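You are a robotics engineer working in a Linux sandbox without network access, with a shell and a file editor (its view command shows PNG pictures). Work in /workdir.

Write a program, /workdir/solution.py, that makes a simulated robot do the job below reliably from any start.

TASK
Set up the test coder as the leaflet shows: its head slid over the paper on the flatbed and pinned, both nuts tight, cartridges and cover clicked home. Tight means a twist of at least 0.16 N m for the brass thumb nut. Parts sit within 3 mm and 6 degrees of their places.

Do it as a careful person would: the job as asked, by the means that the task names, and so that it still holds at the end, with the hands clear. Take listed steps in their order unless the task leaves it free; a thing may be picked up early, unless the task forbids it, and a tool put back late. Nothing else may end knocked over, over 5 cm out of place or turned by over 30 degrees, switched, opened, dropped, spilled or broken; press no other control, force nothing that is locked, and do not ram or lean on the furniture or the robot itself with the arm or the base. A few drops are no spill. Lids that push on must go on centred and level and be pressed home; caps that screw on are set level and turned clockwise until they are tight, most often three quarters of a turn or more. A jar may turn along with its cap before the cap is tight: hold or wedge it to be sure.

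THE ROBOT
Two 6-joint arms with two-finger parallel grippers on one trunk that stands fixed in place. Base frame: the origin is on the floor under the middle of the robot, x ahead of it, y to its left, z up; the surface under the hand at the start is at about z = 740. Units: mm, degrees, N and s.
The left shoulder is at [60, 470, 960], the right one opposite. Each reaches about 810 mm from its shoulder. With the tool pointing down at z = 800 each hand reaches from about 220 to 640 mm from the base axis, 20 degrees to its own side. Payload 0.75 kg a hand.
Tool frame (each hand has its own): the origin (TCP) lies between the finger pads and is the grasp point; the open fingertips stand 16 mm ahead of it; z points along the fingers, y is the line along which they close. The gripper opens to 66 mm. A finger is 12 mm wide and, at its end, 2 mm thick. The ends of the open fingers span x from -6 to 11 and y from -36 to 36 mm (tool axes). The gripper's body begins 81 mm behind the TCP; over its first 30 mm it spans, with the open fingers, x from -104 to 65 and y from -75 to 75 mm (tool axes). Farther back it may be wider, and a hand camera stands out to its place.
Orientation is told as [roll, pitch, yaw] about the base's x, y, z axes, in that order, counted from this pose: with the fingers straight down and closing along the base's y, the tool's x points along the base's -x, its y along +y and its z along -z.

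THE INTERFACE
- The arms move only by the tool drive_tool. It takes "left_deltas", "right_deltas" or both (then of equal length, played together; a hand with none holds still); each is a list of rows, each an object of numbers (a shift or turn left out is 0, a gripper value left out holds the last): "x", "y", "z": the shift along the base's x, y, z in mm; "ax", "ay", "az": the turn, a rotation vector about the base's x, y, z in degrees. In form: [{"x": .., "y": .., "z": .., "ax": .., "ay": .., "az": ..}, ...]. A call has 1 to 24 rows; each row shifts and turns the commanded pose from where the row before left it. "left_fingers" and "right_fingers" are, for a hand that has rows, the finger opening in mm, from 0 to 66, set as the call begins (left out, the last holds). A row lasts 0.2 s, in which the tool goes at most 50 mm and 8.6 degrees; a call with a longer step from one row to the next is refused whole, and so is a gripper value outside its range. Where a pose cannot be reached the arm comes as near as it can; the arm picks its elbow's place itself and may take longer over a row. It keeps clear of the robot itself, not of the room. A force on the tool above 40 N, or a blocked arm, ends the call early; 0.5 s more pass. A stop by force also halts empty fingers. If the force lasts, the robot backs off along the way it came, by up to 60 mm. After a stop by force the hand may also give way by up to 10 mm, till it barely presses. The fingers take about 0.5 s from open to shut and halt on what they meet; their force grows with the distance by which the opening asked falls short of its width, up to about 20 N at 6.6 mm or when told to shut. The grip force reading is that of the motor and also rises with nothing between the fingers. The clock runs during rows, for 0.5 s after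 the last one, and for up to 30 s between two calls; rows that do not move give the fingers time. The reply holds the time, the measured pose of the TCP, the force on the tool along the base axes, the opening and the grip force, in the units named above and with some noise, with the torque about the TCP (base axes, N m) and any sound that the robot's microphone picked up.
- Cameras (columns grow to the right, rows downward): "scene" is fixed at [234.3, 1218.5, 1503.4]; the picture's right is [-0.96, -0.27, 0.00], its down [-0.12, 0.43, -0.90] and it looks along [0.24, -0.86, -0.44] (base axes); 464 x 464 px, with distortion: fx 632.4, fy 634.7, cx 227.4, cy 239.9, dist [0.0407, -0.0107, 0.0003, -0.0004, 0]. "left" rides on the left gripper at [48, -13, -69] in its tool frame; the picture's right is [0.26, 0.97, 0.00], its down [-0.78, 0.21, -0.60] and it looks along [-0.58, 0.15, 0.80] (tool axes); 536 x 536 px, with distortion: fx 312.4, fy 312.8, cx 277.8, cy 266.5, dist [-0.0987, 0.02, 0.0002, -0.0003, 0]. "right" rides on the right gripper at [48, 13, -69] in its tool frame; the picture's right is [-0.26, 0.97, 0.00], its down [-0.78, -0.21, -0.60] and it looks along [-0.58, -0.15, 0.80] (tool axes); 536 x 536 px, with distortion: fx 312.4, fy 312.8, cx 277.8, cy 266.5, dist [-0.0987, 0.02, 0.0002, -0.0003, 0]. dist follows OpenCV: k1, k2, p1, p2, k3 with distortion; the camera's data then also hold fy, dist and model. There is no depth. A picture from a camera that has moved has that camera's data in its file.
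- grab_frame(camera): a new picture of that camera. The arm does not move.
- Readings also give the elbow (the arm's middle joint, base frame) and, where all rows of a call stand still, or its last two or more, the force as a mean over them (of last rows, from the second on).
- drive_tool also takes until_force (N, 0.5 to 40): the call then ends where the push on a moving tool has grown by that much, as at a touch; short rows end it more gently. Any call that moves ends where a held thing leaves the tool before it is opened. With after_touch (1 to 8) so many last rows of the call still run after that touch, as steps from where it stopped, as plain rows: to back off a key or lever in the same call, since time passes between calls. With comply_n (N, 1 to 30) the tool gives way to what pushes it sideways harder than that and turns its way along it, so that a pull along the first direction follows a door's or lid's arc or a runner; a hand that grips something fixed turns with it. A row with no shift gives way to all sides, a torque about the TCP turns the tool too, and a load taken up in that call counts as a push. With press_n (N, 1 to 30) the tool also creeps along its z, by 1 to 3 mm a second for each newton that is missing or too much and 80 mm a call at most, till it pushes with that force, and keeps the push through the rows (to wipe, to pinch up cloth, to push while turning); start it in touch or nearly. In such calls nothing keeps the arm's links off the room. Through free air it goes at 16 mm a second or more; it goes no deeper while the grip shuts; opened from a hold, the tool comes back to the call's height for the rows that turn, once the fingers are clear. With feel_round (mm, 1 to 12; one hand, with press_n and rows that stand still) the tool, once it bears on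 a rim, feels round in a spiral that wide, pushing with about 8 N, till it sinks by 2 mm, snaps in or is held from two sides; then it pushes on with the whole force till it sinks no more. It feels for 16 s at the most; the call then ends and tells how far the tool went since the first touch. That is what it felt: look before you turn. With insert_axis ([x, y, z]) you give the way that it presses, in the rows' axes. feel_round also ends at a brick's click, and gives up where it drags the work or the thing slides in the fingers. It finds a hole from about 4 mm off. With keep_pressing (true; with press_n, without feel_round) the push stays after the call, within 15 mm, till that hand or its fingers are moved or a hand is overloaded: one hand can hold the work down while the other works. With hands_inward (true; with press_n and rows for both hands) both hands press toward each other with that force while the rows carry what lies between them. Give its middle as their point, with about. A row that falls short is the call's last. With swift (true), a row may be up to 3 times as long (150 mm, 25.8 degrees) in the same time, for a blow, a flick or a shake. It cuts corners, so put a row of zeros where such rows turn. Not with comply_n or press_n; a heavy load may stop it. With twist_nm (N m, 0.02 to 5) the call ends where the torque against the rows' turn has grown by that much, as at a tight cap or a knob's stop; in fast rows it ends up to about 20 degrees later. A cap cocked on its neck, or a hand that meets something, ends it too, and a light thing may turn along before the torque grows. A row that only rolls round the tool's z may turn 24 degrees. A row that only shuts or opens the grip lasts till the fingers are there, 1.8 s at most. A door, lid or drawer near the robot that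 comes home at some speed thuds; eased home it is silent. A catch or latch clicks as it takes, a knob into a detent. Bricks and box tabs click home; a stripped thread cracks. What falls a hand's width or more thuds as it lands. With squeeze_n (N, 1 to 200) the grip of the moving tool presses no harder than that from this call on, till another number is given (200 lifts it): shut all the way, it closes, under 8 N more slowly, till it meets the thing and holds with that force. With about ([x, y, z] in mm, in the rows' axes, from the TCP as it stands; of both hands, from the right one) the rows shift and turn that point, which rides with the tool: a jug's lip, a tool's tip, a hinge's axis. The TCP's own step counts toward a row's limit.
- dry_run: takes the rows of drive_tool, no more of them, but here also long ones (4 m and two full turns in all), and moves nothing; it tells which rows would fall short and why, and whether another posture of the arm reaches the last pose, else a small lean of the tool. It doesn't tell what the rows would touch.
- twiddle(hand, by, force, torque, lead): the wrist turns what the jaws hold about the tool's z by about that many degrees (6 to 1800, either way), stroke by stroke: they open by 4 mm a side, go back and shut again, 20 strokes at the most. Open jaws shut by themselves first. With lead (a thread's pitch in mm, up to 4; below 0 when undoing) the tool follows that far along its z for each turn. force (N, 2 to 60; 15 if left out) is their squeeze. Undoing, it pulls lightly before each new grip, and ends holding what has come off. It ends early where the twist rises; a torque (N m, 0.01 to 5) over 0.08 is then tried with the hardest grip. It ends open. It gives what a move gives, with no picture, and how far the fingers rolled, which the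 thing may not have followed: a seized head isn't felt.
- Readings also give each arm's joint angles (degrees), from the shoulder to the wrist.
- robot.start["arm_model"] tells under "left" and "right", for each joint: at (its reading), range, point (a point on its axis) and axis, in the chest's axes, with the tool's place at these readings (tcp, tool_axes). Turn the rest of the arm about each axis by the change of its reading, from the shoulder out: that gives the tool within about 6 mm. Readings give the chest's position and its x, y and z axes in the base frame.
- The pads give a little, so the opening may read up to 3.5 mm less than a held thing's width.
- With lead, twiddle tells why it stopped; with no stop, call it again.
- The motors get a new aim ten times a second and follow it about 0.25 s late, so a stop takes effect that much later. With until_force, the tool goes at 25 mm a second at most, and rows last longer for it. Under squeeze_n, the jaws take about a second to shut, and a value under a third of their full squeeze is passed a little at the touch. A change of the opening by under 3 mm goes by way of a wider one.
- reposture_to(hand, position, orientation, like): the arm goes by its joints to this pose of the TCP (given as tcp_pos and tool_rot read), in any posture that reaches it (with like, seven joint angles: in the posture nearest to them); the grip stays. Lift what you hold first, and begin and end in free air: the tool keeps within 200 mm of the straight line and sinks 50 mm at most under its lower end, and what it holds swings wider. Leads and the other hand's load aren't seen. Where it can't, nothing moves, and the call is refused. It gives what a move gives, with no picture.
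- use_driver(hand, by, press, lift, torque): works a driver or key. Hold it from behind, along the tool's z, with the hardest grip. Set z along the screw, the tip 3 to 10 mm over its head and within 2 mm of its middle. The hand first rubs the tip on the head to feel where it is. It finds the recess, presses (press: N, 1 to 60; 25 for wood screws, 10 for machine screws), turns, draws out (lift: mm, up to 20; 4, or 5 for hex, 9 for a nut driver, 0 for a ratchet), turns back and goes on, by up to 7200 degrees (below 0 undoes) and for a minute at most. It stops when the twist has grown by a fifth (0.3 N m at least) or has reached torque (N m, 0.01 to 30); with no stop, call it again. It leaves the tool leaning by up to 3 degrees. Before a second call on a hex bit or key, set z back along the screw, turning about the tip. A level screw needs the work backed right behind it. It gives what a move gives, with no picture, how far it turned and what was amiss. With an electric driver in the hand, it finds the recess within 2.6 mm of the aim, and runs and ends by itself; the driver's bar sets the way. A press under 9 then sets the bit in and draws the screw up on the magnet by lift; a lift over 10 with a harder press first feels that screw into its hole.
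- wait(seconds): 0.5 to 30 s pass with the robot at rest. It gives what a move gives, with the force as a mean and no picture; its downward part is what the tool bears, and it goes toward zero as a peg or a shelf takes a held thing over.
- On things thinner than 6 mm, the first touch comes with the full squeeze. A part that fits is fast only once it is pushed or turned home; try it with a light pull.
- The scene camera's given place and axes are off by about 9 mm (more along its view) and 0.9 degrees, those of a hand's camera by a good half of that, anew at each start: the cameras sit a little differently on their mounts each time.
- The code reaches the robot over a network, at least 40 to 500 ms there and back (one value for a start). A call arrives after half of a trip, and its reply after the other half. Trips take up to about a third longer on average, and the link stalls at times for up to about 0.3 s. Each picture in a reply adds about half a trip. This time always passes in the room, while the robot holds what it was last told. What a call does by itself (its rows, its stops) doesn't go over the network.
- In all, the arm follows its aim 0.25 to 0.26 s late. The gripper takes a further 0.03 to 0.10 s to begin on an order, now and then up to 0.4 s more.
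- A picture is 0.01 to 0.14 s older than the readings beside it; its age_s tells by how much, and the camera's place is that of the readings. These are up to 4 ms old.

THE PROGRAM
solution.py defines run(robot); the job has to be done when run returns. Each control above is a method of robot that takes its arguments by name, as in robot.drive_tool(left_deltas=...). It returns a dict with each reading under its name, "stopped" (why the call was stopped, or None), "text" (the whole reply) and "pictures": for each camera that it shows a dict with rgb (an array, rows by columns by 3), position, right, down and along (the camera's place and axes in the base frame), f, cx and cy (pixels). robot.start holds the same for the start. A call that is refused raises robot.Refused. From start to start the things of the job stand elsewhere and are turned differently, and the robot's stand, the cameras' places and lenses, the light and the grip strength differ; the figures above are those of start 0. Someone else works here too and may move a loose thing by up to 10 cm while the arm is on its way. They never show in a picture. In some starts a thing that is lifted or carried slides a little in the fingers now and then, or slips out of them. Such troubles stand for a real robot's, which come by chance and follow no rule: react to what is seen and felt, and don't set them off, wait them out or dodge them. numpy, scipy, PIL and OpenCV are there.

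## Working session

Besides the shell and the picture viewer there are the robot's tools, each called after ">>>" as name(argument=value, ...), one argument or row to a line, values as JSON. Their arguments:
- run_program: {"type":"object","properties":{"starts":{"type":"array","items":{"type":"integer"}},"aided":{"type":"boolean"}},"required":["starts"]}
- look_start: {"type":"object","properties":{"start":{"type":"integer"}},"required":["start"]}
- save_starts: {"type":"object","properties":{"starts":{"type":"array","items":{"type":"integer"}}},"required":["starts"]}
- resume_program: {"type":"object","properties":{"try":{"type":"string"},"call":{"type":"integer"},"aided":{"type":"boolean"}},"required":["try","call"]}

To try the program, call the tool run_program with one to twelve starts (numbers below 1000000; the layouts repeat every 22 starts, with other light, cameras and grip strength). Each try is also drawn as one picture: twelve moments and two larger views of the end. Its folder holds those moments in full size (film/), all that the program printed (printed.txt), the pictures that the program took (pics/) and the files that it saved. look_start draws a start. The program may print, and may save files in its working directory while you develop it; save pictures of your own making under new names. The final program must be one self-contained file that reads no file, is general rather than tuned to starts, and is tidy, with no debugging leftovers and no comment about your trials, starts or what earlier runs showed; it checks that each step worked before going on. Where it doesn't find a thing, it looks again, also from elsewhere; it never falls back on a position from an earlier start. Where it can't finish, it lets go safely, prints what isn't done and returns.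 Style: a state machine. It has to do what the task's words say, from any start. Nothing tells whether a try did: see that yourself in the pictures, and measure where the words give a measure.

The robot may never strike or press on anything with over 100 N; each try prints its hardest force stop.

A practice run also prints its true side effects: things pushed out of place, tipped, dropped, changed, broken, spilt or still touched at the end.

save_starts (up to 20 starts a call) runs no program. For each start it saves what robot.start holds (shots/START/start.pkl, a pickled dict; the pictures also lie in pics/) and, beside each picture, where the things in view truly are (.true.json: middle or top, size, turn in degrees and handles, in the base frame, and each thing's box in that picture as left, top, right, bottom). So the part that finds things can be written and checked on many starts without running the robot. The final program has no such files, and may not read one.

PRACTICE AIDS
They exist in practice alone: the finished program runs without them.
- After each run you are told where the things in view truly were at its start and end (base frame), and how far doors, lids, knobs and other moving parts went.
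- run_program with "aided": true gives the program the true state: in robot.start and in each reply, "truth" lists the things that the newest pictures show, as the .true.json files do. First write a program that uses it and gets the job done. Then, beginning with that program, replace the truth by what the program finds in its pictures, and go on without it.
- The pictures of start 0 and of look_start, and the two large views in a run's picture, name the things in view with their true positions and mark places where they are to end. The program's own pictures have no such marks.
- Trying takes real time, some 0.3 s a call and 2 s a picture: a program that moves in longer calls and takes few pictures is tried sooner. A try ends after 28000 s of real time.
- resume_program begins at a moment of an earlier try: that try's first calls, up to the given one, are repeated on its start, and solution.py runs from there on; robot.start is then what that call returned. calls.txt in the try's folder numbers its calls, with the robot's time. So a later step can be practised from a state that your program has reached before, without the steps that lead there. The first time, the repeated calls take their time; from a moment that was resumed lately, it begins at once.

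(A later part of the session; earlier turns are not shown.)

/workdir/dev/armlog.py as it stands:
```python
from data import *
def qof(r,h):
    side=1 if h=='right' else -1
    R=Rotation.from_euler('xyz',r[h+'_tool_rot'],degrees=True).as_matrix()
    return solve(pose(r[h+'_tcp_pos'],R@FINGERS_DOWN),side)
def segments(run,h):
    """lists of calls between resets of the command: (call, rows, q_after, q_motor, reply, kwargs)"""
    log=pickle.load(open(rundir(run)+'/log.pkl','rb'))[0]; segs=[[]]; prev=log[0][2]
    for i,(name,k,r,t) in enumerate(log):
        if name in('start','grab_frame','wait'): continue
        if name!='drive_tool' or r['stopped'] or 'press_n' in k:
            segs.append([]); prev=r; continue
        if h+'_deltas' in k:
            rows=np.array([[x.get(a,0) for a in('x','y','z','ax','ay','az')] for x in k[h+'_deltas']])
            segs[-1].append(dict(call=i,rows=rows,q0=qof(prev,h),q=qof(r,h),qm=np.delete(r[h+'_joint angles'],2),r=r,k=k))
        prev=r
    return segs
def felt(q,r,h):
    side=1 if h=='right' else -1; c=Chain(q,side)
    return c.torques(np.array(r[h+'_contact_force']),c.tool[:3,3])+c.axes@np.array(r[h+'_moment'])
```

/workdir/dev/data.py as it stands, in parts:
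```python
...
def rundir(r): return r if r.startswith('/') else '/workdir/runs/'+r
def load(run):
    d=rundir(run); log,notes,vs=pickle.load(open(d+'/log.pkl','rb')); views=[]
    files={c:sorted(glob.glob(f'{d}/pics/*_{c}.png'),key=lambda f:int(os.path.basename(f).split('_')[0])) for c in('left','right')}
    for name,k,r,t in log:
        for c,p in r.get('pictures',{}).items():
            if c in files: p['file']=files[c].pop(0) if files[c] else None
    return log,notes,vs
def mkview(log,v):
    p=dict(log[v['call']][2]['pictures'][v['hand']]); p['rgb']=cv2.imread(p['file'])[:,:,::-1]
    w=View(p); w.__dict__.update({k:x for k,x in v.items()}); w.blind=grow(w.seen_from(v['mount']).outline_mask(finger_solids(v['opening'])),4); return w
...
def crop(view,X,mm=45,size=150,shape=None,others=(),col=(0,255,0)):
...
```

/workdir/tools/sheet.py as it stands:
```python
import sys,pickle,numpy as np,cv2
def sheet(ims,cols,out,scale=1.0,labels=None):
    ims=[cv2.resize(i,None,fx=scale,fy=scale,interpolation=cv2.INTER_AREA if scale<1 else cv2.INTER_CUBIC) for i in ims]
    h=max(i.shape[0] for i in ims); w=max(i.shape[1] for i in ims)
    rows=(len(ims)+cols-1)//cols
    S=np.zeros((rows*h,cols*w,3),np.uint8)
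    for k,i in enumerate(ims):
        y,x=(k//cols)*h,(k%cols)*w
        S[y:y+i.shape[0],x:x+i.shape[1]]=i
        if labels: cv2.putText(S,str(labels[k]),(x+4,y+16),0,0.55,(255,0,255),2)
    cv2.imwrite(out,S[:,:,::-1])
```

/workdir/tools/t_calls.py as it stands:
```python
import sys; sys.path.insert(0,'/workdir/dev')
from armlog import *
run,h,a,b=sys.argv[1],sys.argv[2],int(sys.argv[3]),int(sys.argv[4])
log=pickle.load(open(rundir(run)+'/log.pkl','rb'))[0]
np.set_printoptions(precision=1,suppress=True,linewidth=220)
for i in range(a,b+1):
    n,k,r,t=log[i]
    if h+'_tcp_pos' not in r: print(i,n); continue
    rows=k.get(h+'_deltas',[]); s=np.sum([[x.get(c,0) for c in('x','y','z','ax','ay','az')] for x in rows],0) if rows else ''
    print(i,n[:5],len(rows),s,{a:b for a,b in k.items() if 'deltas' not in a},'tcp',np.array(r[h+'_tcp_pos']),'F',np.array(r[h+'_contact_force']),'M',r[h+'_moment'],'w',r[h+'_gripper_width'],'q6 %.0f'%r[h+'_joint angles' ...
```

>>> run_program(
  starts=[1,8,9,11,12,17],
  aided=true,
)

```text
start 1: the program ran to its end; ended at 1078 s after 473 calls; force stops 0; side effects: none; picture: runs/019_start1/film.png
truly, at the start (base frame, mm): paper guide middle [333.0, -373.0, 748.0], turned 64.0 degrees; paper guide middle [378.0, -305.0, 748.0], turned 75.0 degrees; hold-down roller middle [512.0, -300.0, 760.0], turned -90.0 degrees; lock pin middle [643.0, -318.0, 750.0], turned -8.0 degrees; photo eye middle [368.0, -254.0, 764.0], turned 136.0 degrees; brass thumb nut middle [721.0, -194.0, 748.0], turned 35.0 degrees; brass thumb nut middle [490.0, -427.0, 748.0], turned -162.0 degrees; print cartridge middle [509.0, 314.0, 770.0], turned 129.0 degrees; print cartridge middle [398.0, 329.0, 770.0], turned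 41.0 degrees; print cartridge middle [498.0, 235.0, 770.0], turned -18.0 degrees; head cover middle [473.0, 468.0, 765.0], turned -32.0 degrees; coder head middle [524.0, 97.0, 807.0], slid to 0.0 (shut 0.0, open 215.0)
truly, at the end (base frame, mm): paper guide middle [411.0, 12.0, 770.0], turned -90.0 degrees; paper guide middle [411.0, -110.0, 770.0], turned -90.0 degrees; hold-down roller middle [353.0, -50.0, 773.0], turned -90.0 degrees; photo eye middle [484.0, 7.0, 806.0], turned 31.0 degrees; brass thumb nut middle [395.0, -111.0, 786.0], turned 179.0 degrees; brass thumb nut middle [395.0, 11.0, 786.0], turned 22.0 degrees; head cover middle [484.0, -50.0, 833.0], turned 90.0 degrees
truly, parts that move: coder head slides from 0 (shut) to 215 (open) mm: 0 at the start, 0 to 146.4 on the way, 145.1 at the end
calls 474 pics 84 real 786 cpu 81

start 8: the program ran to its end; ended at 1174 s after 560 calls; force stops 0; side effects: none; picture: runs/019_start8/film.png
truly, at the start (base frame, mm): paper guide middle [609.0, -273.0, 748.0], turned 163.0 degrees; paper guide middle [366.0, -184.0, 748.0], turned -73.0 degrees; hold-down roller middle [462.0, -250.0, 760.0], turned -90.0 degrees; lock pin middle [283.0, -170.0, 750.0], turned 99.0 degrees; photo eye middle [426.0, -391.0, 764.0], turned 43.0 degrees; brass thumb nut middle [374.0, -351.0, 748.0], turned 168.0 degrees; brass thumb nut middle [668.0, -217.0, 748.0], turned -154.0 degrees; print cartridge middle [414.0, 286.0, 770.0], turned -71.0 degrees; print cartridge middle [487.0, 323.0, 770.0], turned 26.0 degrees; print cartridge middle [317.0, 456.0, 770.0], turned 86.0 degrees; head cover middle [431.0, 479.0, 765.0], turned 91.0 degrees; coder head middle [474.0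, 147.0, 807.0], slid to 0.0 (shut 0.0, open 215.0)
truly, at the end (base frame, mm): paper guide middle [361.0, 62.0, 770.0], turned 90.0 degrees; paper guide middle [361.0, -61.0, 770.0], turned -90.0 degrees; hold-down roller middle [303.0, 0.0, 773.0], turned 90.0 degrees; photo eye middle [435.0, 57.0, 806.0], turned 90.0 degrees; brass thumb nut middle [345.0, 61.0, 786.0], turned -179.0 degrees; head cover middle [434.0, 0.0, 833.0], turned 90.0 degrees
truly, parts that move: coder head slides from 0 (shut) to 215 (open) mm: 0 at the start, 0 to 146.6 on the way, 145 at the end
calls 561 pics 100 real 905 cpu 105

start 9: the program ran to its end; ended at 1386 s after 628 calls; force stops 6, the hardest at 58 N; side effects: none; picture: runs/019_start9/film.png
truly, at the start (base frame, mm): paper guide middle [284.0, -84.0, 748.0], turned 117.0 degrees; paper guide middle [322.0, -210.0, 748.0], turned 93.0 degrees; hold-down roller middle [462.0, -150.0, 760.0], turned -90.0 degrees; lock pin middle [316.0, -303.0, 750.0], turned -124.0 degrees; photo eye middle [568.0, -223.0, 764.0], turned -94.0 degrees; brass thumb nut middle [394.0, -68.0, 748.0], turned 96.0 degrees; brass thumb nut middle [321.0, -164.0, 748.0], turned 76.0 degrees; print cartridge middle [339.0, 384.0, 770.0], turned 150.0 degrees; print cartridge middle [597.0, 297.0, 770.0], turned 96.0 degrees; print cartridge middle [314.0, 609.0, 770.0], turned -37.0 degrees; head cover middle [563.0, 396.0, 765.0], turned 87.0 degrees; coder head middle [474.0, 247.0, 807.0], slid to 0.0 (shut 0.0, open 215.0)
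truly, at the end (base frame, mm): paper guide middle [361.0, 160.0, 770.0], turned -90.0 degrees; paper guide middle [361.0, 39.0, 770.0], turned -89.0 degrees; hold-down roller middle [303.0, 100.0, 773.0], turned -90.0 degrees; lock pin middle [514.0, 100.0, 858.0], turned 152.0 degrees; photo eye middle [434.0, 157.0, 806.0], turned 177.0 degrees; brass thumb nut middle [345.0, 39.0, 786.0], turned -70.0 degrees; brass thumb nut middle [345.0, 161.0, 786.0], turned 159.0 degrees; head cover middle [434.0, 100.0, 833.0], turned 90.0 degrees
truly, parts that move: coder head slides from 0 (shut) to 215 (open) mm: 0 at the start, 0 to 145.4 on the way, 145 at the end
calls 629 pics 101 real 982 cpu 97

start 11: the program ran to its end; ended at 998 s after 488 calls; force stops 0; side effects: none; picture: runs/019_start11/film.png
truly, at the start (base frame, mm): paper guide middle [436.0, -385.0, 748.0], turned -177.0 degrees; paper guide middle [365.0, -199.0, 748.0], turned 122.0 degrees; hold-down roller middle [462.0, -250.0, 760.0], turned -90.0 degrees; lock pin middle [282.0, -260.0, 750.0], turned -37.0 degrees; photo eye middle [387.0, -268.0, 764.0], turned -1.0 degrees; brass thumb nut middle [255.0, -124.0, 748.0], turned -53.0 degrees; brass thumb nut middle [678.0, -320.0, 748.0], turned -139.0 degrees; print cartridge middle [297.0, 336.0, 770.0], turned 137.0 degrees; print cartridge middle [329.0, 268.0, 770.0], turned -21.0 degrees; print cartridge middle [412.0, 287.0, 770.0], turned 156.0 degrees; head cover middle [545.0, 406.0, 765.0], turned 159.0 degrees; coder head middle [474.0, 147.0, 807.0], slid to 0.0 (shut 0.0, open 215.0)
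truly, at the end (base frame, mm): paper guide middle [361.0, 61.0, 770.0], turned -90.0 degrees; paper guide middle [362.0, -60.0, 770.0], turned -90.0 degrees; hold-down roller middle [304.0, 1.0, 773.0], turned 90.0 degrees; photo eye middle [434.0, 57.0, 806.0], turned 103.0 degrees; brass thumb nut middle [345.0, 61.0, 786.0], turned -176.0 degrees; brass thumb nut middle [345.0, -61.0, 786.0], turned 32.0 degrees; head cover middle [434.0, 0.0, 833.0], turned 90.0 degrees
truly, parts that move: coder head slides from 0 (shut) to 215 (open) mm: 0 at the start, 0 to 146.4 on the way, 145.1 at the end
calls 489 pics 90 real 780 cpu 90

start 12: the program ran to its end; ended at 931 s after 454 calls; force stops 0; side effects: none; picture: runs/019_start12/film.png
truly, at the start (base frame, mm): paper guide middle [615.0, -204.0, 748.0], turned -166.0 degrees; paper guide middle [470.0, -415.0, 748.0], turned -65.0 degrees; hold-down roller middle [462.0, -250.0, 760.0], turned -90.0 degrees; lock pin middle [346.0, -189.0, 750.0], turned 170.0 degrees; photo eye middle [328.0, -365.0, 764.0], turned -149.0 degrees; brass thumb nut middle [393.0, -243.0, 748.0], turned -15.0 degrees; brass thumb nut middle [379.0, -330.0, 748.0], turned -105.0 degrees; print cartridge middle [443.0, 314.0, 770.0], turned 179.0 degrees; print cartridge middle [375.0, 411.0, 770.0], turned 115.0 degrees; print cartridge middle [244.0, 1.0, 770.0], turned 0.0 degrees; head cover middle [529.0, 381.0, 765.0], turned -122.0 degrees; coder head middle [474.0, 147.0, 807.0], slid to 0.0 (shut 0.0, open 215.0)
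truly, at the end (base frame, mm): paper guide middle [361.0, -62.0, 770.0], turned 90.0 degrees; paper guide middle [362.0, 62.0, 770.0], turned 90.0 degrees; hold-down roller middle [303.0, 0.0, 773.0], turned 90.0 degrees; lock pin middle [514.0, 0.0, 858.0], turned 104.0 degrees; photo eye middle [434.0, 57.0, 806.0], turned 136.0 degrees; brass thumb nut middle [345.0, -61.0, 786.0], turned 50.0 degrees; brass thumb nut middle [345.0, 61.0, 786.0], turned 154.0 degrees; head cover middle [434.0, 0.0, 833.0], turned 90.0 degrees
truly, parts that move: coder head slides from 0 (shut) to 215 (open) mm: 0 at the start, 0 to 145.4 on the way, 144.8 at the end
calls 455 pics 81 real 720 cpu 85

start 17: the program ran to its end; ended at 1102 s after 508 calls; force stops 0; side effects: none; picture: runs/019_start17/film.png
truly, at the start (base frame, mm): paper guide middle [270.0, -344.0, 748.0], turned -13.0 degrees; paper guide middle [449.0, -397.0, 748.0], turned -134.0 degrees; hold-down roller middle [462.0, -250.0, 760.0], turned -90.0 degrees; lock pin middle [407.0, -156.0, 750.0], turned -19.0 degrees; photo eye middle [580.0, -233.0, 764.0], turned -27.0 degrees; brass thumb nut middle [310.0, -276.0, 748.0], turned 35.0 degrees; brass thumb nut middle [283.0, -198.0, 748.0], turned -27.0 degrees; print cartridge middle [576.0, 96.0, 770.0], turned -170.0 degrees; print cartridge middle [388.0, 372.0, 770.0], turned 107.0 degrees; print cartridge middle [456.0, 405.0, 770.0], turned 10.0 degrees; head cover middle [306.0, 385.0, 765.0], turned 125.0 degrees; coder head middle [474.0, 147.0, 807.0], slid to 0.0 (shut 0.0, open 215.0)
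truly, at the end (base frame, mm): paper guide middle [362.0, 62.0, 770.0], turned 90.0 degrees; paper guide middle [361.0, -61.0, 770.0], turned -90.0 degrees; hold-down roller middle [303.0, 0.0, 773.0], turned 90.0 degrees; lock pin middle [516.0, -1.0, 886.0], turned 164.0 degrees; photo eye middle [434.0, 56.0, 806.0], turned -132.0 degrees; brass thumb nut middle [345.0, 61.0, 786.0], turned -56.0 degrees; brass thumb nut middle [345.0, -61.0, 786.0], turned 85.0 degrees; head cover middle [434.0, 0.0, 833.0], turned 90.0 degrees
truly, parts that move: coder head slides from 0 (shut) to 215 (open) mm: 0 at the start, 0 to 145.7 on the way, 145.1 at the end
calls 509 pics 98 real 851 cpu 104
```

```bash
cd /workdir; for s in 1 8 9 11 12 17; do echo "== $s"; grep -E "TROUBLE|CRASH|REPLY.*(stopped|thud|crack)" runs/019_start$s/say.txt | grep -v "torque grew" | cut -c1-200 | head -12; cat runs/019_start$s/printed.txt | head -5; done
```

```text
== 1
calls 474 pics 84 real 786 cpu 81
== 8
[81] TROUBLE the thumb nut is not where it was
[468] TROUBLE the red cartridge does not go in
calls 561 pics 100 real 905 cpu 105
== 9
[216] TROUBLE the hand does not come round the nut
[227]     REPLY ['stopped in row 14 (right hand): the force on the tool passed its limit at 58 N (the readings are from after the stop); the commanded pose is now the measured one']
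[236]     REPLY ['stopped in row 14 (right hand): the arm was blocked (hand on something outside); the commanded pose is now the measured one']
[245]     REPLY ['stopped in row 8 (right hand): the arm was blocked (hand on something outside); the commanded pose is now the measured one']
[254]     REPLY ['stopped in row 14 (right hand): the arm was blocked (hand on something outside); the commanded pose is now the measured one']
[257]     REPLY ['stopped in row 13 (right hand): the arm was blocked (hand on something outside); the commanded pose is now the measured one']
[261] TROUBLE the hand does not come round the nut
[271]     REPLY ['stopped in row 14 (right hand): the arm was blocked (hand on something outside); the commanded pose is now the measured one']
[274]     REPLY ['stopped in row 13 (right hand): the arm was blocked (hand on something outside); the commanded pose is now the measured one']
[318] TROUBLE the hand does not come round the nut
[374]     REPLY ['stopped in row 7 (right hand): the force on the tool passed its limit at 52 N (the readings are from after the stop); the commanded pose is now the measured one']
[383]     REPLY ['stopped in row 13 (right hand): the force on the tool passed its limit at 58 N (the readings are from after the stop); the commanded pose is now the measured one']
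calls 629 pics 101 real 982 cpu 97
== 11
[64] TROUBLE the paper guide is not where it was
calls 489 pics 90 real 780 cpu 90
== 12
calls 455 pics 81 real 720 cpu 85
== 17
[85]     REPLY ['stopped in row 11 (right hand): the held thing left the tool; the commanded pose is now the measured one']
[85] TROUBLE the right hand was stopped on its way
[88] TROUBLE the thumb nut is not where it was
[198] TROUBLE the thumb nut is not where it was
calls 509 pics 98 real 851 cpu 104
```

```bash
cd /workdir; grep -E "NUT|STROKE|regrip" runs/019_start9/say.txt | sed 's/stopped in row//; s/(right hand)//; s/(left hand)//; s/the commanded pose is now the measured one//; s/by the amount asked//' | cut -c1-170 | head -64
```

```text
[110]   NUT on [ 0.2 -0.2  6.1] [-1.8  2.3  5.8]
[111]   NUT turned [0.5 0.2 5.1] [ 1.2 -0.8  4.8]
[112]   NUT pulled [0.1 0.3 5.6] [  1.4  -0.9 -18.8]
[114]   regrip [-0.9 -0.5 -0.5] [-1.1  0.5 -1.5]
[117]   STROKE 299 300 [ 0.2 -0.5 -0.4] [ 1.8 -0.6  0. ] twist -0.02 24.3 None [(791.0, -69.0)]
[119]   regrip [ 0.3 -1.4  1.5] [ 1.6 -2.1 -0.9]
[124]   STROKE 300 599 [-0.2  0.1 -1.1] [ 1.6 -2.4  2.1] twist 0.01 24.1 None [(790.0, -9.0)]
[126]   regrip [ 0.1 -0.3  0.5] [ 0.8 -1.5 -1.4]
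[129]   STROKE 300 899 [ 0.5 -0.3 -0.1] [ 1.1 -2.1 -0.6] twist -0.01 24.3 None [(789.0, 52.0)]
[131]   regrip [ 1.1 -1.9  2.1] [ 3.  -3.5 -0.6]
[137]   STROKE 299 1199 [ 0.2 -0.2 -0.2] [ 1.4 -2.1  0.7] twist 0.01 24.5 None [(788.0, 114.0)]
[139]   regrip [ 0.3 -0.7  0.8] [-1.   0.2 -1.5]
[142]   STROKE 170 1498 [-0.6  1.   0.6] [-2.   1.3 -0.7] twist 0.03 24.1 None [(788.0, -56.0)]
[144]   regrip [ 0.  -0.5  1.2] [-0.6  1.  -1. ]
[147]   STROKE 169 1667 [-0.4  0.3  0.9] [-2.4  3.6  0.1] twist 0.07 24.9 None [(787.0, 135.0)]
[149]   regrip [-0.5 -1.2  1.7] [ 0.1 -1.2 -0.4]
[153]   STROKE 169 1837 [ 0.  -0.4 -0.7] [0.3 0.2 0.2] twist 0.00 24.8 None [(787.0, -33.0)]
[155]   regrip [ 1.1 -1.6 -0.3] [ 0.7 -2.1 -0.3]
[159]   STROKE 167 2006 [-0.2  0.3 -0.5] [ 0.7 -1.3 -0.3] twist 0.06 23.9  23 : the torque grew ;  [(786.0, 160.0)]
[161]   regrip [ 0.3 -0.5 -1.8] [ 4.2 -3.9 -0.1]
[167]   STROKE 16 2173 [-0.3 -0.7  0.2] [ 1.1 -1.  -0.1] twist -0.15 24.3  7 : the torque grew ;  [(786.0, 159.0)]
[188]   NUT on [-0.9 -0.5  6.2] [ -6.2 -11.3   4.1]
[189]   NUT turned [-0.4 -0.4  4.8] [-3.3 -5.5  0.3]
[190]   NUT pulled [-0.5 -0.4  4.9] [  2.3   6.8 -12.8]
[192]   regrip [-0.4 -3.8 -2.8] [4.5 7.6 0.1]
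[198]   STROKE 300 300 [-0.5  0.4  0.8] [-1.6 -0.3  1.2] twist 0.00 24.2 None [(791.0, 76.0), (786.0, 159.0)]
[200]   regrip [0.3 0.4 4. ] [-0.2 -0.4  0.8]
[204]   STROKE 300 600 [-0.6  1.   1.1] [ -6.2 -10.4   0.4] twist 0.04 24.3 None [(790.0, 137.0), (786.0, 159.0)]
[206]   regrip [ 0.7 -0.5  5.1] [-3.5 -6.7  1.8]
[210]   STROKE 300 899 [-0.4 -1.3 -0.7] [ -7.4 -12.8   1.2] twist 0.02 24.3 None [(789.0, -162.0), (786.0, 159.0)]
[212]   regrip [ 30.6 -25.6  -2.1] [  5.8 -12.1  -1.6]
[226]   NUT on [-1.5 -1.6 -0.6] [3.8 7.4 0.2]
[227]   NUT turned [-58.2   4.3   2.9] [ 1.9  4.7 -1.8]
[228]   NUT pulled [-57.2  -0.9   7.4] [ 2.4  5.5 -3.6]
[235]   NUT on [-2.3 -1.8  0. ] [0.8 0.8 1. ]
[236]   NUT turned [-13.5   5.3  -5.2] [ 1.3  2.  -0.5]
[237]   NUT pulled [-12.4   5.2  -1.6] [ 4.7  7.6 -8.2]
[244]   NUT on [-3.7 -2.3 -4.9] [-1.3 -2.6 -1.7]
[245]   NUT turned [-13.4   4.   -4.6] [-3.4 -4.4 -3.9]
[246]   NUT pulled [-11.2   3.9   0.5] [10.4 18.9 -4.3]
[253]   NUT on [-1.3 -1.8 -2.2] [ 5.   7.9 -0.3]
[254]   NUT turned [-13.7   4.6  -5.6] [ 3.6  3.8 -2.5]
[255]   NUT pulled [-14.    4.6  -5.5] [  1.1   0.8 -14.8]
[257]   regrip [ -9.3   1.3 -18.3] [1.2 3.1 4.2]
[270]   NUT on [-2.5 -3.6 -6. ] [ 5.7  7.7 -2. ]
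[271]   NUT turned [-16.9   3.3  -9.8] [2.3 3.8 1.2]
[272]   NUT pulled [-16.5   3.1  -7.6] [  0.1   1.4 -11.4]
[274]   regrip [-11.3   1.4 -14.8] [-2.2 -1.5  0.7]
[281]   STROKE 165 300 [-0.6 -0.9  1.5] [0.9 1.7 0.1] twist 0.04 24.2 None [(789.0, -10.0), (786.0, 159.0)]
[283]   regrip [-0.2 -1.7  1.6] [ 6.4 12.2 -1.8]
[289]   STROKE 299 465 [-0.1  2.1  3.1] [3.  5.6 2.8] twist 0.06 24.1 None [(788.0, -169.0), (786.0, 159.0)]
[291]   regrip [-0.2  2.5  5.4] [ 2.2  3.2 -0.3]
[296]   STROKE 300 765 [-0.1  0.1 -1.4] [ 2.   4.5 -0.3] twist -0.01 24.2 None [(787.0, -106.0), (786.0, 159.0)]
[298]   regrip [-1.4 -1.1 -2.6] [-0.9 -0.9 -1.1]
[305]   STROKE 299 1064 [-0.3  0.1 -1.9] [-1.4 -1.3 -0.1] twist 0.06 23.9 None [(786.0, -44.0), (786.0, 159.0)]
[307]   regrip [ 0.6  0.2 -1.7] [ 4.3  8.7 -2.4]
[310]   STROKE 30 1364 [ 4.9 -0.  -1.5] [ 2.4  4.8 -0.2] twist -0.25 23.6  7 : the torque grew ;  [(786.0, -68.0), (786.0, 159.0)]
[312]   regrip [ 3.4 -0.4 -1.9] [ 3.2  5.9 -0.2]
[328]   NUT on [-1.9 -2.   0.3] [ 1.   0.1 -0.7]
[329]   NUT turned [-9.1  4.7  1.2] [ 2.7  4.5 -0.3]
[330]   NUT pulled [-8.2  5.7  8. ] [ 3.   4.1 -4.4]
[337]   NUT on [-1.6 -0.1  0.5] [ 3.7  6.  -0.3]
[338]   NUT turned [-8.9  3.3 -2.3] [ 7.  13.1  1.8]
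[339]   NUT pulled [-7.5  6.1  6. ] [ 6.3 12.1 -3. ]
```

View /workdir/runs/019_start17/film.png

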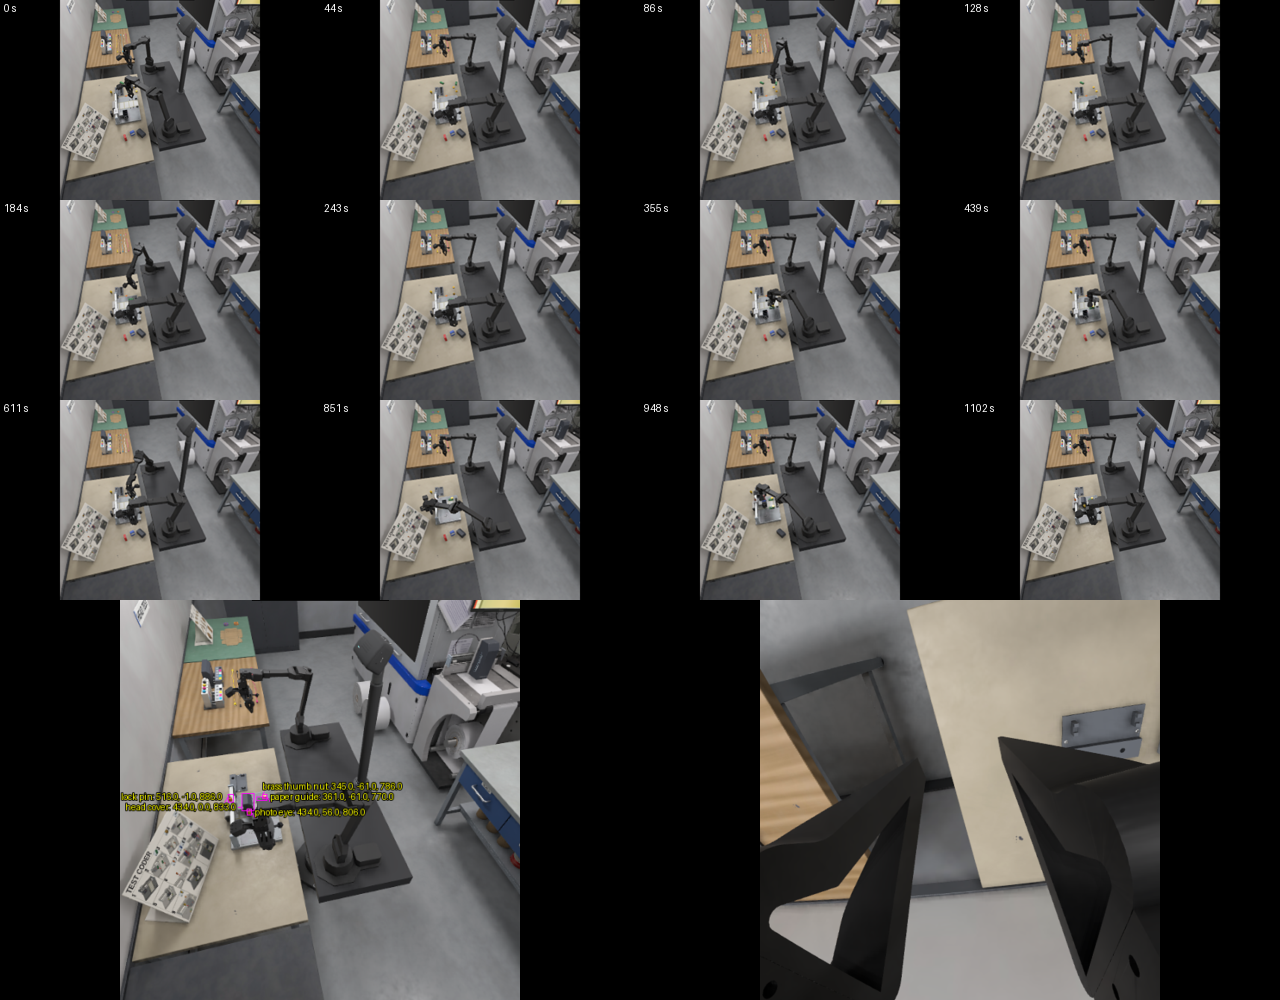

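```bash
cd /workdir; python3 tools/t_calls.py 019_start9 right 188 216 | cut -c1-200; grep -n "FIT thumb" runs/019_start9/say.txt | cut -c1-150; sed -n '/FIT thumb nut/,$p' runs/019_start9/say.txt | grep -E "held|orient|sees|FIT" | sed -n 1,24p | cut -c1-150
```

```text
188 drive 23 [ -1.8  -3.2 -20.5  -1.3   0.7   0.2] {} tcp [342.2  35.3 804.9] F [ -6.2 -11.3   4.1] M [0.07, -0.21, -0.02] w 24.1 q6 -150  
189 drive 14 [   0.     0.     0.   -19.8   -0.6 -299.3] {} tcp [345.6  33.3 803.4] F [-3.3 -5.5  0.3] M [0.3, -0.41, 0.01] w 24.8 q6 149  
190 drive 7 [ 6.2  2.5 24.8  1.6 -1.6  0.4] {} tcp [345.4  33.3 803.5] F [  2.3   6.8 -12.8] M [0.17, -0.19, -0.06] w 24.8 q6 150  
191 drive 1 [ -1.5  -2.2 -16.7  -1.    0.2  -0. ] {} tcp [345.5  33.4 803.3] F [3.8 6.  1.4] M [-0.16, 0.19, 0.0] w 24.8 q6 150  
192 drive 18 [  0.    0.    0.   12.8  -2.9 299.4] {'right_fingers': 42.0} tcp [345.4  33.4 801.9] F [4.5 7.6 0.1] M [-0.2, 0.11, 0.01] w 42.4 q6 -150  
193 drive 4 [-0.3  4.5  6.5  1.7 -2.5 -0.1] {} tcp [344.6  34.4 798.7] F [ 8.7 15.6 -3. ] M [-0.16, 0.17, 0.0] w 42.4 q6 -149  
194 drive 5 [0.9 2.  0.8 0.2 0.3 0. ] {} tcp [346.8  39.9 812.3] F [2.4 5.3 0.8] M [-0.19, 0.06, 0.0] w 42.4 q6 -149  
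195 drive 5 [-0.8 -4.3 -8.7 -0.9  0.1  0. ] {} tcp [345.4  37.1 803.8] F [2.9 4.7 0.8] M [0.01, 0.07, 0.03] w 42.4 q6 -149  
196 drive 1 [ 0.4  1.4  2.   0.4  0.  -0. ] {} tcp [345.2  36.8 805.4] F [ -6.2 -10.5   0. ] M [0.21, -0.04, -0.03] w 42.4 q6 -149  
197 drive 18 [   0.     0.     0.    -2.3   10.7 -299.8] {'twist_nm': 0.23, 'right_fingers': 0.0} tcp [345.   37.3 805.4] F [-1.6 -0.3  1.2] M [0.09, 0.04, 0.0] w 24.2 q6 150  
198 grab_frame
199 drive 1 [-0.3  0.1  1.6  0.2 -0.6  0.6] {} tcp [345.   37.3 805.4] F [ 5.3 10.   5.1] M [-0.2, 0.34, -0.05] w 24.2 q6 150  
200 drive 18 [  0.    0.    0.   -0.8 -11.8 300.1] {'right_fingers': 42.0} tcp [345.7  37.2 807.7] F [-0.2 -0.4  0.8] M [-0.11, 0.12, 0.01] w 42.4 q6 -150  
201 drive 4 [ 0.7 -1.1 -7.  -0.7  0.9  0.1] {} tcp [345.9  37.7 804.7] F [-2.9 -5.3  1.2] M [-0.11, 0.01, 0.0] w 42.4 q6 -151  
202 drive 1 [ 0.1  1.   5.6  0.4 -0.5  0.1] {} tcp [345.9  37.9 806. ] F [3.  6.1 1.8] M [-0.17, 0.04, 0.03] w 42.4 q6 -151  
203 drive 18 [   0.     0.     0.     0.2   10.2 -299.8] {'twist_nm': 0.23, 'right_fingers': 0.0} tcp [344.8  37.9 804.8] F [ -6.2 -10.4   0.4] M [0.24, -0.21, 0.04] w 24.3 q6 149  
204 grab_frame
205 drive 1 [-1.   0.2  0.1  0.2 -0.6  0.7] {} tcp [344.9  38.  804.7] F [ 6.5 10.2  3.8] M [-0.21, 0.39, -0.06] w 24.3 q6 149  
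206 drive 18 [  0.    0.    0.   -3.3 -11.2 299.1] {'right_fingers': 42.0} tcp [346.   36.4 808. ] F [-3.5 -6.7  1.8] M [0.09, 0.04, -0.02] w 42.1 q6 -150  
207 drive 4 [ 0.9 -1.7 -7.2 -0.6  1.4 -0.6] {} tcp [344.6  36.5 801.4] F [-4.  -7.9  1.3] M [0.02, -0.07, -0.01] w 42.1 q6 -150  
208 drive 1 [-0.6  0.5  4.7  0.2 -0.4  0. ] {} tcp [344.2  35.9 803.3] F [ -6.1 -10.5  -0.1] M [0.17, -0.18, 0.0] w 42.1 q6 -150  
209 drive 18 [   0.     0.     0.    -1.8    8.5 -299.9] {'twist_nm': 0.23, 'right_fingers': 0.0} tcp [345.   35.7 802.2] F [ -7.4 -12.8   1.2] M [0.19, -0.27, 0.02] w 24.3 q6 150  
210 grab_frame
211 drive 1 [ 0.5 -0.9  0.8 -0.2 -0.5  0.4] {} tcp [345.1  35.8 802.2] F [ 5.5 12.5  3.4] M [-0.23, 0.26, -0.02] w 24.3 q6 150  
212 drive 18 [  0.    0.    0.   -0.8  -7.5 299.6] {'right_fingers': 42.0} tcp [375.9  11.7 800. ] F [  5.8 -12.1  -1.6] M [-0.57, -0.44, -0.18] w 41.1 q6 -150  
213 drive 13 [-0.9  2.6 -5.4  0.4  0.8 -3.6] {} tcp [363.3  30.9 803.5] F [ -4.  -10.8   0.9] M [0.2, -0.2, -0.08] w 42.4 q6 -146  
214 drive 8 [-13.9   5.7  11.2   0.3   0.    2. ] {} tcp [334.9  40.6 799.8] F [ 7.1 12.4 -1.9] M [-0.2, 0.06, -0.03] w 42.4 q6 -147  
215 drive 6 [11.1 -3.7  3.   0.5 -0.9 -1.4] {} tcp [340.1  37.5 798.7] F [-0.9 -0.6 -3.9] M [0.14, -0.07, 0.0] w 42.3 q6 -147  
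216 drive 5 [ 5.2  2.2  6.1  0.9 -0.6 -0.4] {} tcp [344.1  40.8 804.6] F [-0.4 -0.4 -3.2] M [0.2, -0.05, 0.04] w 42.3 q6 -147  
91:[101] FIT thumb nut cost 0.4 lean 3 q [  47.    28.4  102.5    2.3   48.8 -131.2]
136:[180] FIT thumb nut cost 0.6 lean 2 q [ 60.1  58.1  45.1   1.5  75.1 -13.7]
155:[217] FIT thumb nut cost 0.5 lean 3 q [61.  58.8 44.1 -1.9 76.3 63. ]
188:[262] FIT thumb nut cost 0.5 lean 3 q [61.  58.8 44.1 -1.9 76.3 63. ]
216:[319] FIT thumb nut cost 0.4 lean 4 q [ 60.1  56.9  47.4   1.9  72.1 -13.8]
262:[390] FIT thumb nut cost 0.4 lean 4 q [ 60.1  56.9  47.4   1.9  72.1 -13.8]
[101] FIT thumb nut cost 0.4 lean 3 q [  47.    28.4  102.5    2.3   48.8 -131.2]
[104]    held 0.80 75 [ 0.2 -0.2 -1.4  0.1  2.8  0.1] foot [ 0.3 -0.1 -0.4]
[104]    orient 0.91 233 [-0.1 -0.2  0.1 -0.   0.   0. ]
[107]    held 0.81 75 [ 0.3 -0.1 -1.5  0.1  3.   0. ] foot [ 0.1  0.1 -0.1]
[107]    orient 0.95 243 [ 0.2 -0.  -0.2 -0.  -0.  -0. ]
[163]    held 0.40 96 [  1.1   0.2  -1.3  -0.  -25.4  -0.1] foot [-4.7  0.3 -2.1]
[163]    orient 0.97 232 [-0.2  0.1  0.2  0.   0.  -0. ]
[171]    orient 0.96 310 [-0.  -0.2 -0.1 -0.   0.  -0. ]
[171]    sees thumb nut 0.41 0.85 109 [ 0.1 -0.5  0.2 -0.   0.   0.5]
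[174]    orient 0.85 134 [-0.1  0.3  0.1  0.  -0.  -0. ]
[174]    sees thumb nut 0.80 0.82 109 [-0.3  0.2  0.1  0.   0.   1.8]
[180]    held 0.83 78 [ 2.5  0.2 -0.4 -0.2  2.1 -0. ] foot [ 0.4  0.2 -1.6]
[180]    orient 0.85 111 [-0.1 -0.1 -0.1 -0.   0.  -0. ]
[180] FIT thumb nut cost 0.6 lean 2 q [ 60.1  58.1  45.1   1.5  75.1 -13.7]
[182]    held 0.82 78 [ 2.7  0.3 -0.7 -0.1  3.1 -0. ] foot [ 0.4  0.1 -0.3]
[182]    orient 0.87 576 [ 0.1 -0.1  0.1 -0.  -0.   0. ]
[185]    held 0.79 78 [ 3.1  0.3 -1.2 -0.3  3.2 -0. ] foot [ 0.4  0.  -0.5]
[185]    orient 0.92 269 [-0.3  0.1 -0.   0.   0.   0. ]
[217] FIT thumb nut cost 0.5 lean 3 q [61.  58.8 44.1 -1.9 76.3 63. ]
[220]    held 0.40 92 [  5.6   0.1   0.5   0.1 -26.2   0. ] foot [-3.2 -0.3 -0.7]
[220]    orient 0.91 471 [-0.2 -0.   0.  -0.   0.   0. ]
[223]    held 0.40 92 [  5.2   0.1   0.5   0.1 -25.9   0. ] foot [-3.5 -0.3 -0.6]
[223]    orient 0.92 293 [ 0.1  0.2 -0.   0.  -0.  -0. ]
[232]    held 0.40 87 [  4.4   0.1   0.1   0.  -25.1   0. ] foot [-4.1 -0.3 -1. ]
```

```bash
cd /workdir; sed -n '/FETCH lock pin/,/FETCH black/p' runs/019_start17/say.txt | grep -v "pick miss\|STATE" | cut -c1-170 | tail -42
```

```text
[354] FETCH lock pin right cost 8.3 5.3 direct width 20 lean 45 [  15.4 -130.     9.9]
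[357]    orient 0.71 385 [ 0.3  0.2  0.4  0.1 -0.1  0. ]
[357]    sees lock pin 0.72 0.77 53 [ 1.7  1.5 -0.1 -0.   0.  -0.9]
[361]   shut 18.5 of 20
[363]    held 0.75 31 [-0.9  0.  -0.5  0.2 -0.2  0.2] foot [-1.2 -0.2 -1.7]
[363]    orient 0.73 220 [-0.1 -0.  -0.1 -0.   0.   0. ]
[363] FIT lock pin cost 3.0 lean 45 q [  54.5   44.2   68.1  -45.2   38.6 -108. ]
[366]    held 0.74 29 [-0.3 -0.  -0.7  0.2  0.4  0.2] foot [ 0.9 -0.   0. ]
[366]    orient 0.91 403 [ 0.4  0.  -0.  -0.  -0.1 -0. ]
[368]    held 0.77 32 [-0.1  0.  -0.9  0.1  0.5  0.1] foot [ 0.2  0.1 -0.1]
[368]    orient 0.90 404 [ 0. -0.  0. -0. -0. -0.]
[371]   TRY lock pin None miss [0.2 0.6 2.8] slid [ -1.8  -1.7 -10.1] 0.1
[373]   PRESS 4 [ 1.3 -0.6 -0.8] 4.7 False
[377]    orient 0.88 526 [-0.3  0.   0.1 -0.   0.   0. ]
[377]    sees lock pin 0.38 0.83 34 [ 1.5 -0.9 -0.   0.  -0.  -0.1]
[377] FETCH black cartridge left cost 5.6 4.9 direct width 20 lean 23 [177.1  96.1  29.9]
```

```bash
cd /workdir; cat > tools/t_truth.py <<'E'
import sys; sys.path.insert(0,'/workdir/dev')
from data import *
log=pickle.load(open(rundir(sys.argv[1])+'/log.pkl','rb'))[0]; last=None
a,b=(int(x) for x in sys.argv[3:5]) if len(sys.argv)>3 else (0,1e9)
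for i,(n,k,r,t) in enumerate(log):
    x=sorted((t['centre'],t.get('yaw'),t.get('tilt')) for t in r.get('truth') or [] if sys.argv[2] in t['name'])
    if x and x!=last and a<=i<=b: print(i,x); last=x
E
python3 tools/t_truth.py 019_start17 pin; python3 tools/t_calls.py 019_start17 right 366 377 | cut -c1-200; cat tools/t_held.py
```

```text
0 [([407.0, -156.0, 750.0], -19.0, 90)]
361 [([409.0, -156.0, 750.0], -20.0, 89)]
362 [([405.0, -165.0, 795.0], -20.0, 89)]
364 [([476.0, -32.0, 914.0], 159.0, 149)]
365 [([515.0, -1.0, 932.0], 164.0, 180)]
367 [([514.0, 2.0, 925.0], 164.0, 179)]
369 [([514.0, 1.0, 919.0], 164.0, 179)]
370 [([515.0, 1.0, 917.0], 164.0, 178)]
371 [([514.0, -1.0, 904.0], 164.0, 177)]
372 [([515.0, -1.0, 889.0], 164.0, 179)]
373 [([515.0, 0.0, 886.0], 164.0, 179)]
374 [([516.0, 0.0, 887.0], 164.0, 179)]
375 [([516.0, -1.0, 886.0], 164.0, 180)]
395 [([516.0, 0.0, 886.0], 164.0, 180)]
396 [([516.0, -1.0, 886.0], 164.0, 180)]
417 [([516.0, 0.0, 886.0], 164.0, 180)]
418 [([516.0, -1.0, 886.0], 164.0, 180)]
439 [([516.0, 0.0, 886.0], 164.0, 180)]
441 [([516.0, -1.0, 886.0], 164.0, 180)]
461 [([516.0, 0.0, 886.0], 164.0, 180)]
463 [([516.0, -1.0, 886.0], 164.0, 180)]
501 [([516.0, 0.0, 886.0], 164.0, 180)]
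503 [([516.0, -1.0, 886.0], 164.0, 180)]
366 grab_frame
367 drive 5 [ 1.7  2.8 -2.3  0.4  0.5  0.3] {} tcp [503.3   1.6 916.5] F [-5.5 -7.7  0.2] M [0.08, -0.09, 0.09] w 18.3 q6 -114  
368 grab_frame
369 drive 5 [ -1.3  -3.8 -10.7  -0.8   0.5  -0.3] {} tcp [503.    0.8 910.9] F [0.4 0.3 2. ] M [-0.07, 0.06, -0.12] w 18.3 q6 -114  
370 drive 4 [ 2.2  0.8  2.5  0.5 -0.  -0.5] {} tcp [504.1   0.2 908.3] F [-5.4 -7.8 -0.5] M [0.09, -0.1, 0.13] w 18.3 q6 -114  
371 drive 23 [ -2.2  -1.8 -13.2  -1.6   0.8   0.3] {} tcp [502.7  -1.2 895.4] F [-2.9 -4.1  0.1] M [0.17, -0.02, 0.12] w 18.3 q6 -114  
372 drive 8 [ -0.4   0.8 -19.1   0.9  -0.9   0.3] {} tcp [504.3  -1.4 880.5] F [0.6 0.8 2.2] M [-0.1, 0.11, -0.15] w 18.3 q6 -110  
373 drive 7 [ 0.7 -1.  -6.9 -0.7  0.2 -0. ] {} tcp [504.5  -0.6 877.4] F [-0.7 -2.5  4.7] M [0.12, 0.03, 0.01] w 18.3 q6 -109  
374 drive 1 [ 1.6  2.5 13.8  1.  -1.1  0.2] {} tcp [504.9  -0.7 877.8] F [-0.4 -0.8 -0.5] M [0.08, 0.1, 0.04] w 18.3 q6 -109  
375 drive 2 [0. 0. 0. 0. 0. 0.] {'right_fingers': 29.0} tcp [505.5  -1.  878.4] F [ 0.6  0.1 -0.3] M [0.07, 0.05, 0.03] w 29.4 q6 -109  
376 drive 7 [ 1.  -0.5 57.2  0.9 -1.  -0.3] {} tcp [505.   -1.7 918.8] F [ 1.1  1.5 -4.4] M [0.12, -0.11, 0.12] w 29.4 q6 -115  
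377 grab_frame
import sys; sys.path.insert(0,'/workdir/dev')
from data import *
log,notes,vs=load(sys.argv[1]); calls=[int(a) for a in sys.argv[2:]]; ims=[]
K={k.name:k for k in STOCK}
for v in vs:
    if v['call'] in calls:
        w=mkview(log,v); tool=w.pose@inverse(v['mount'])
        if v['held']:
            k=K[v['held'][0]]; T=tool@v['held_fit']; X=apply(T,k.middle); sh=k.shape.at(T)
        else: X=apply(tool,(0,0,40)); sh=None
        im=crop(w,X,48,330,sh); cv2.putText(im,str(v['call']),(3,14),0,.5,(255,255,0)); ims.append(im)
        tr=[t for t in log[v['call']][2].get('truth') or [] if np.linalg.norm(np.array(t['centre'][2])-740-X[2])<12]
        print(v['call'],X,[(t['name'],t['centre'],t.get('yaw')) for t in tr])
sheet(ims,4,'/workdir/view/a.png')
```

```bash
cd /workdir; python3 tools/t_truth.py 019_start12 pin | tail -8; cat > tools/t_look.py <<'E'
# crops round a point (coder frame) or the target, in the views at these calls
import sys; sys.path.insert(0,'/workdir/dev')
from data import *
log,notes,vs=load(sys.argv[1]); X=np.array(eval(sys.argv[2]),float); mm=float(sys.argv[3]); calls=[int(a) for a in sys.argv[4:]]; ims=[]
for v in vs:
    if v['call'] in calls:
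        w=mkview(log,v); im=crop(w,X,mm,330); cv2.putText(im,str(v['call']),(3,14),0,.5,(255,255,0)); ims.append(im)
sheet(ims,4,'/workdir/view/a.png')
E
python3 tools/t_look.py 019_start17 "(115,0,140)" 45 366 368 377 396; cp view/a.png view/b.png;  python3 tools/t_look.py 019_start17 "(15,-130,10)" 45 357
```

```text
314 [([514.0, 0.0, 858.0], 104.0, 1)]
316 [([514.0, 0.0, 858.0], 104.0, 0)]
337 [([514.0, 1.0, 858.0], 104.0, 0)]
338 [([514.0, 0.0, 858.0], 104.0, 0)]
361 [([514.0, -1.0, 858.0], 104.0, 0)]
362 [([514.0, 0.0, 858.0], 104.0, 0)]
363 [([514.0, -1.0, 858.0], 104.0, 0)]
384 [([514.0, 0.0, 858.0], 104.0, 0)]
```

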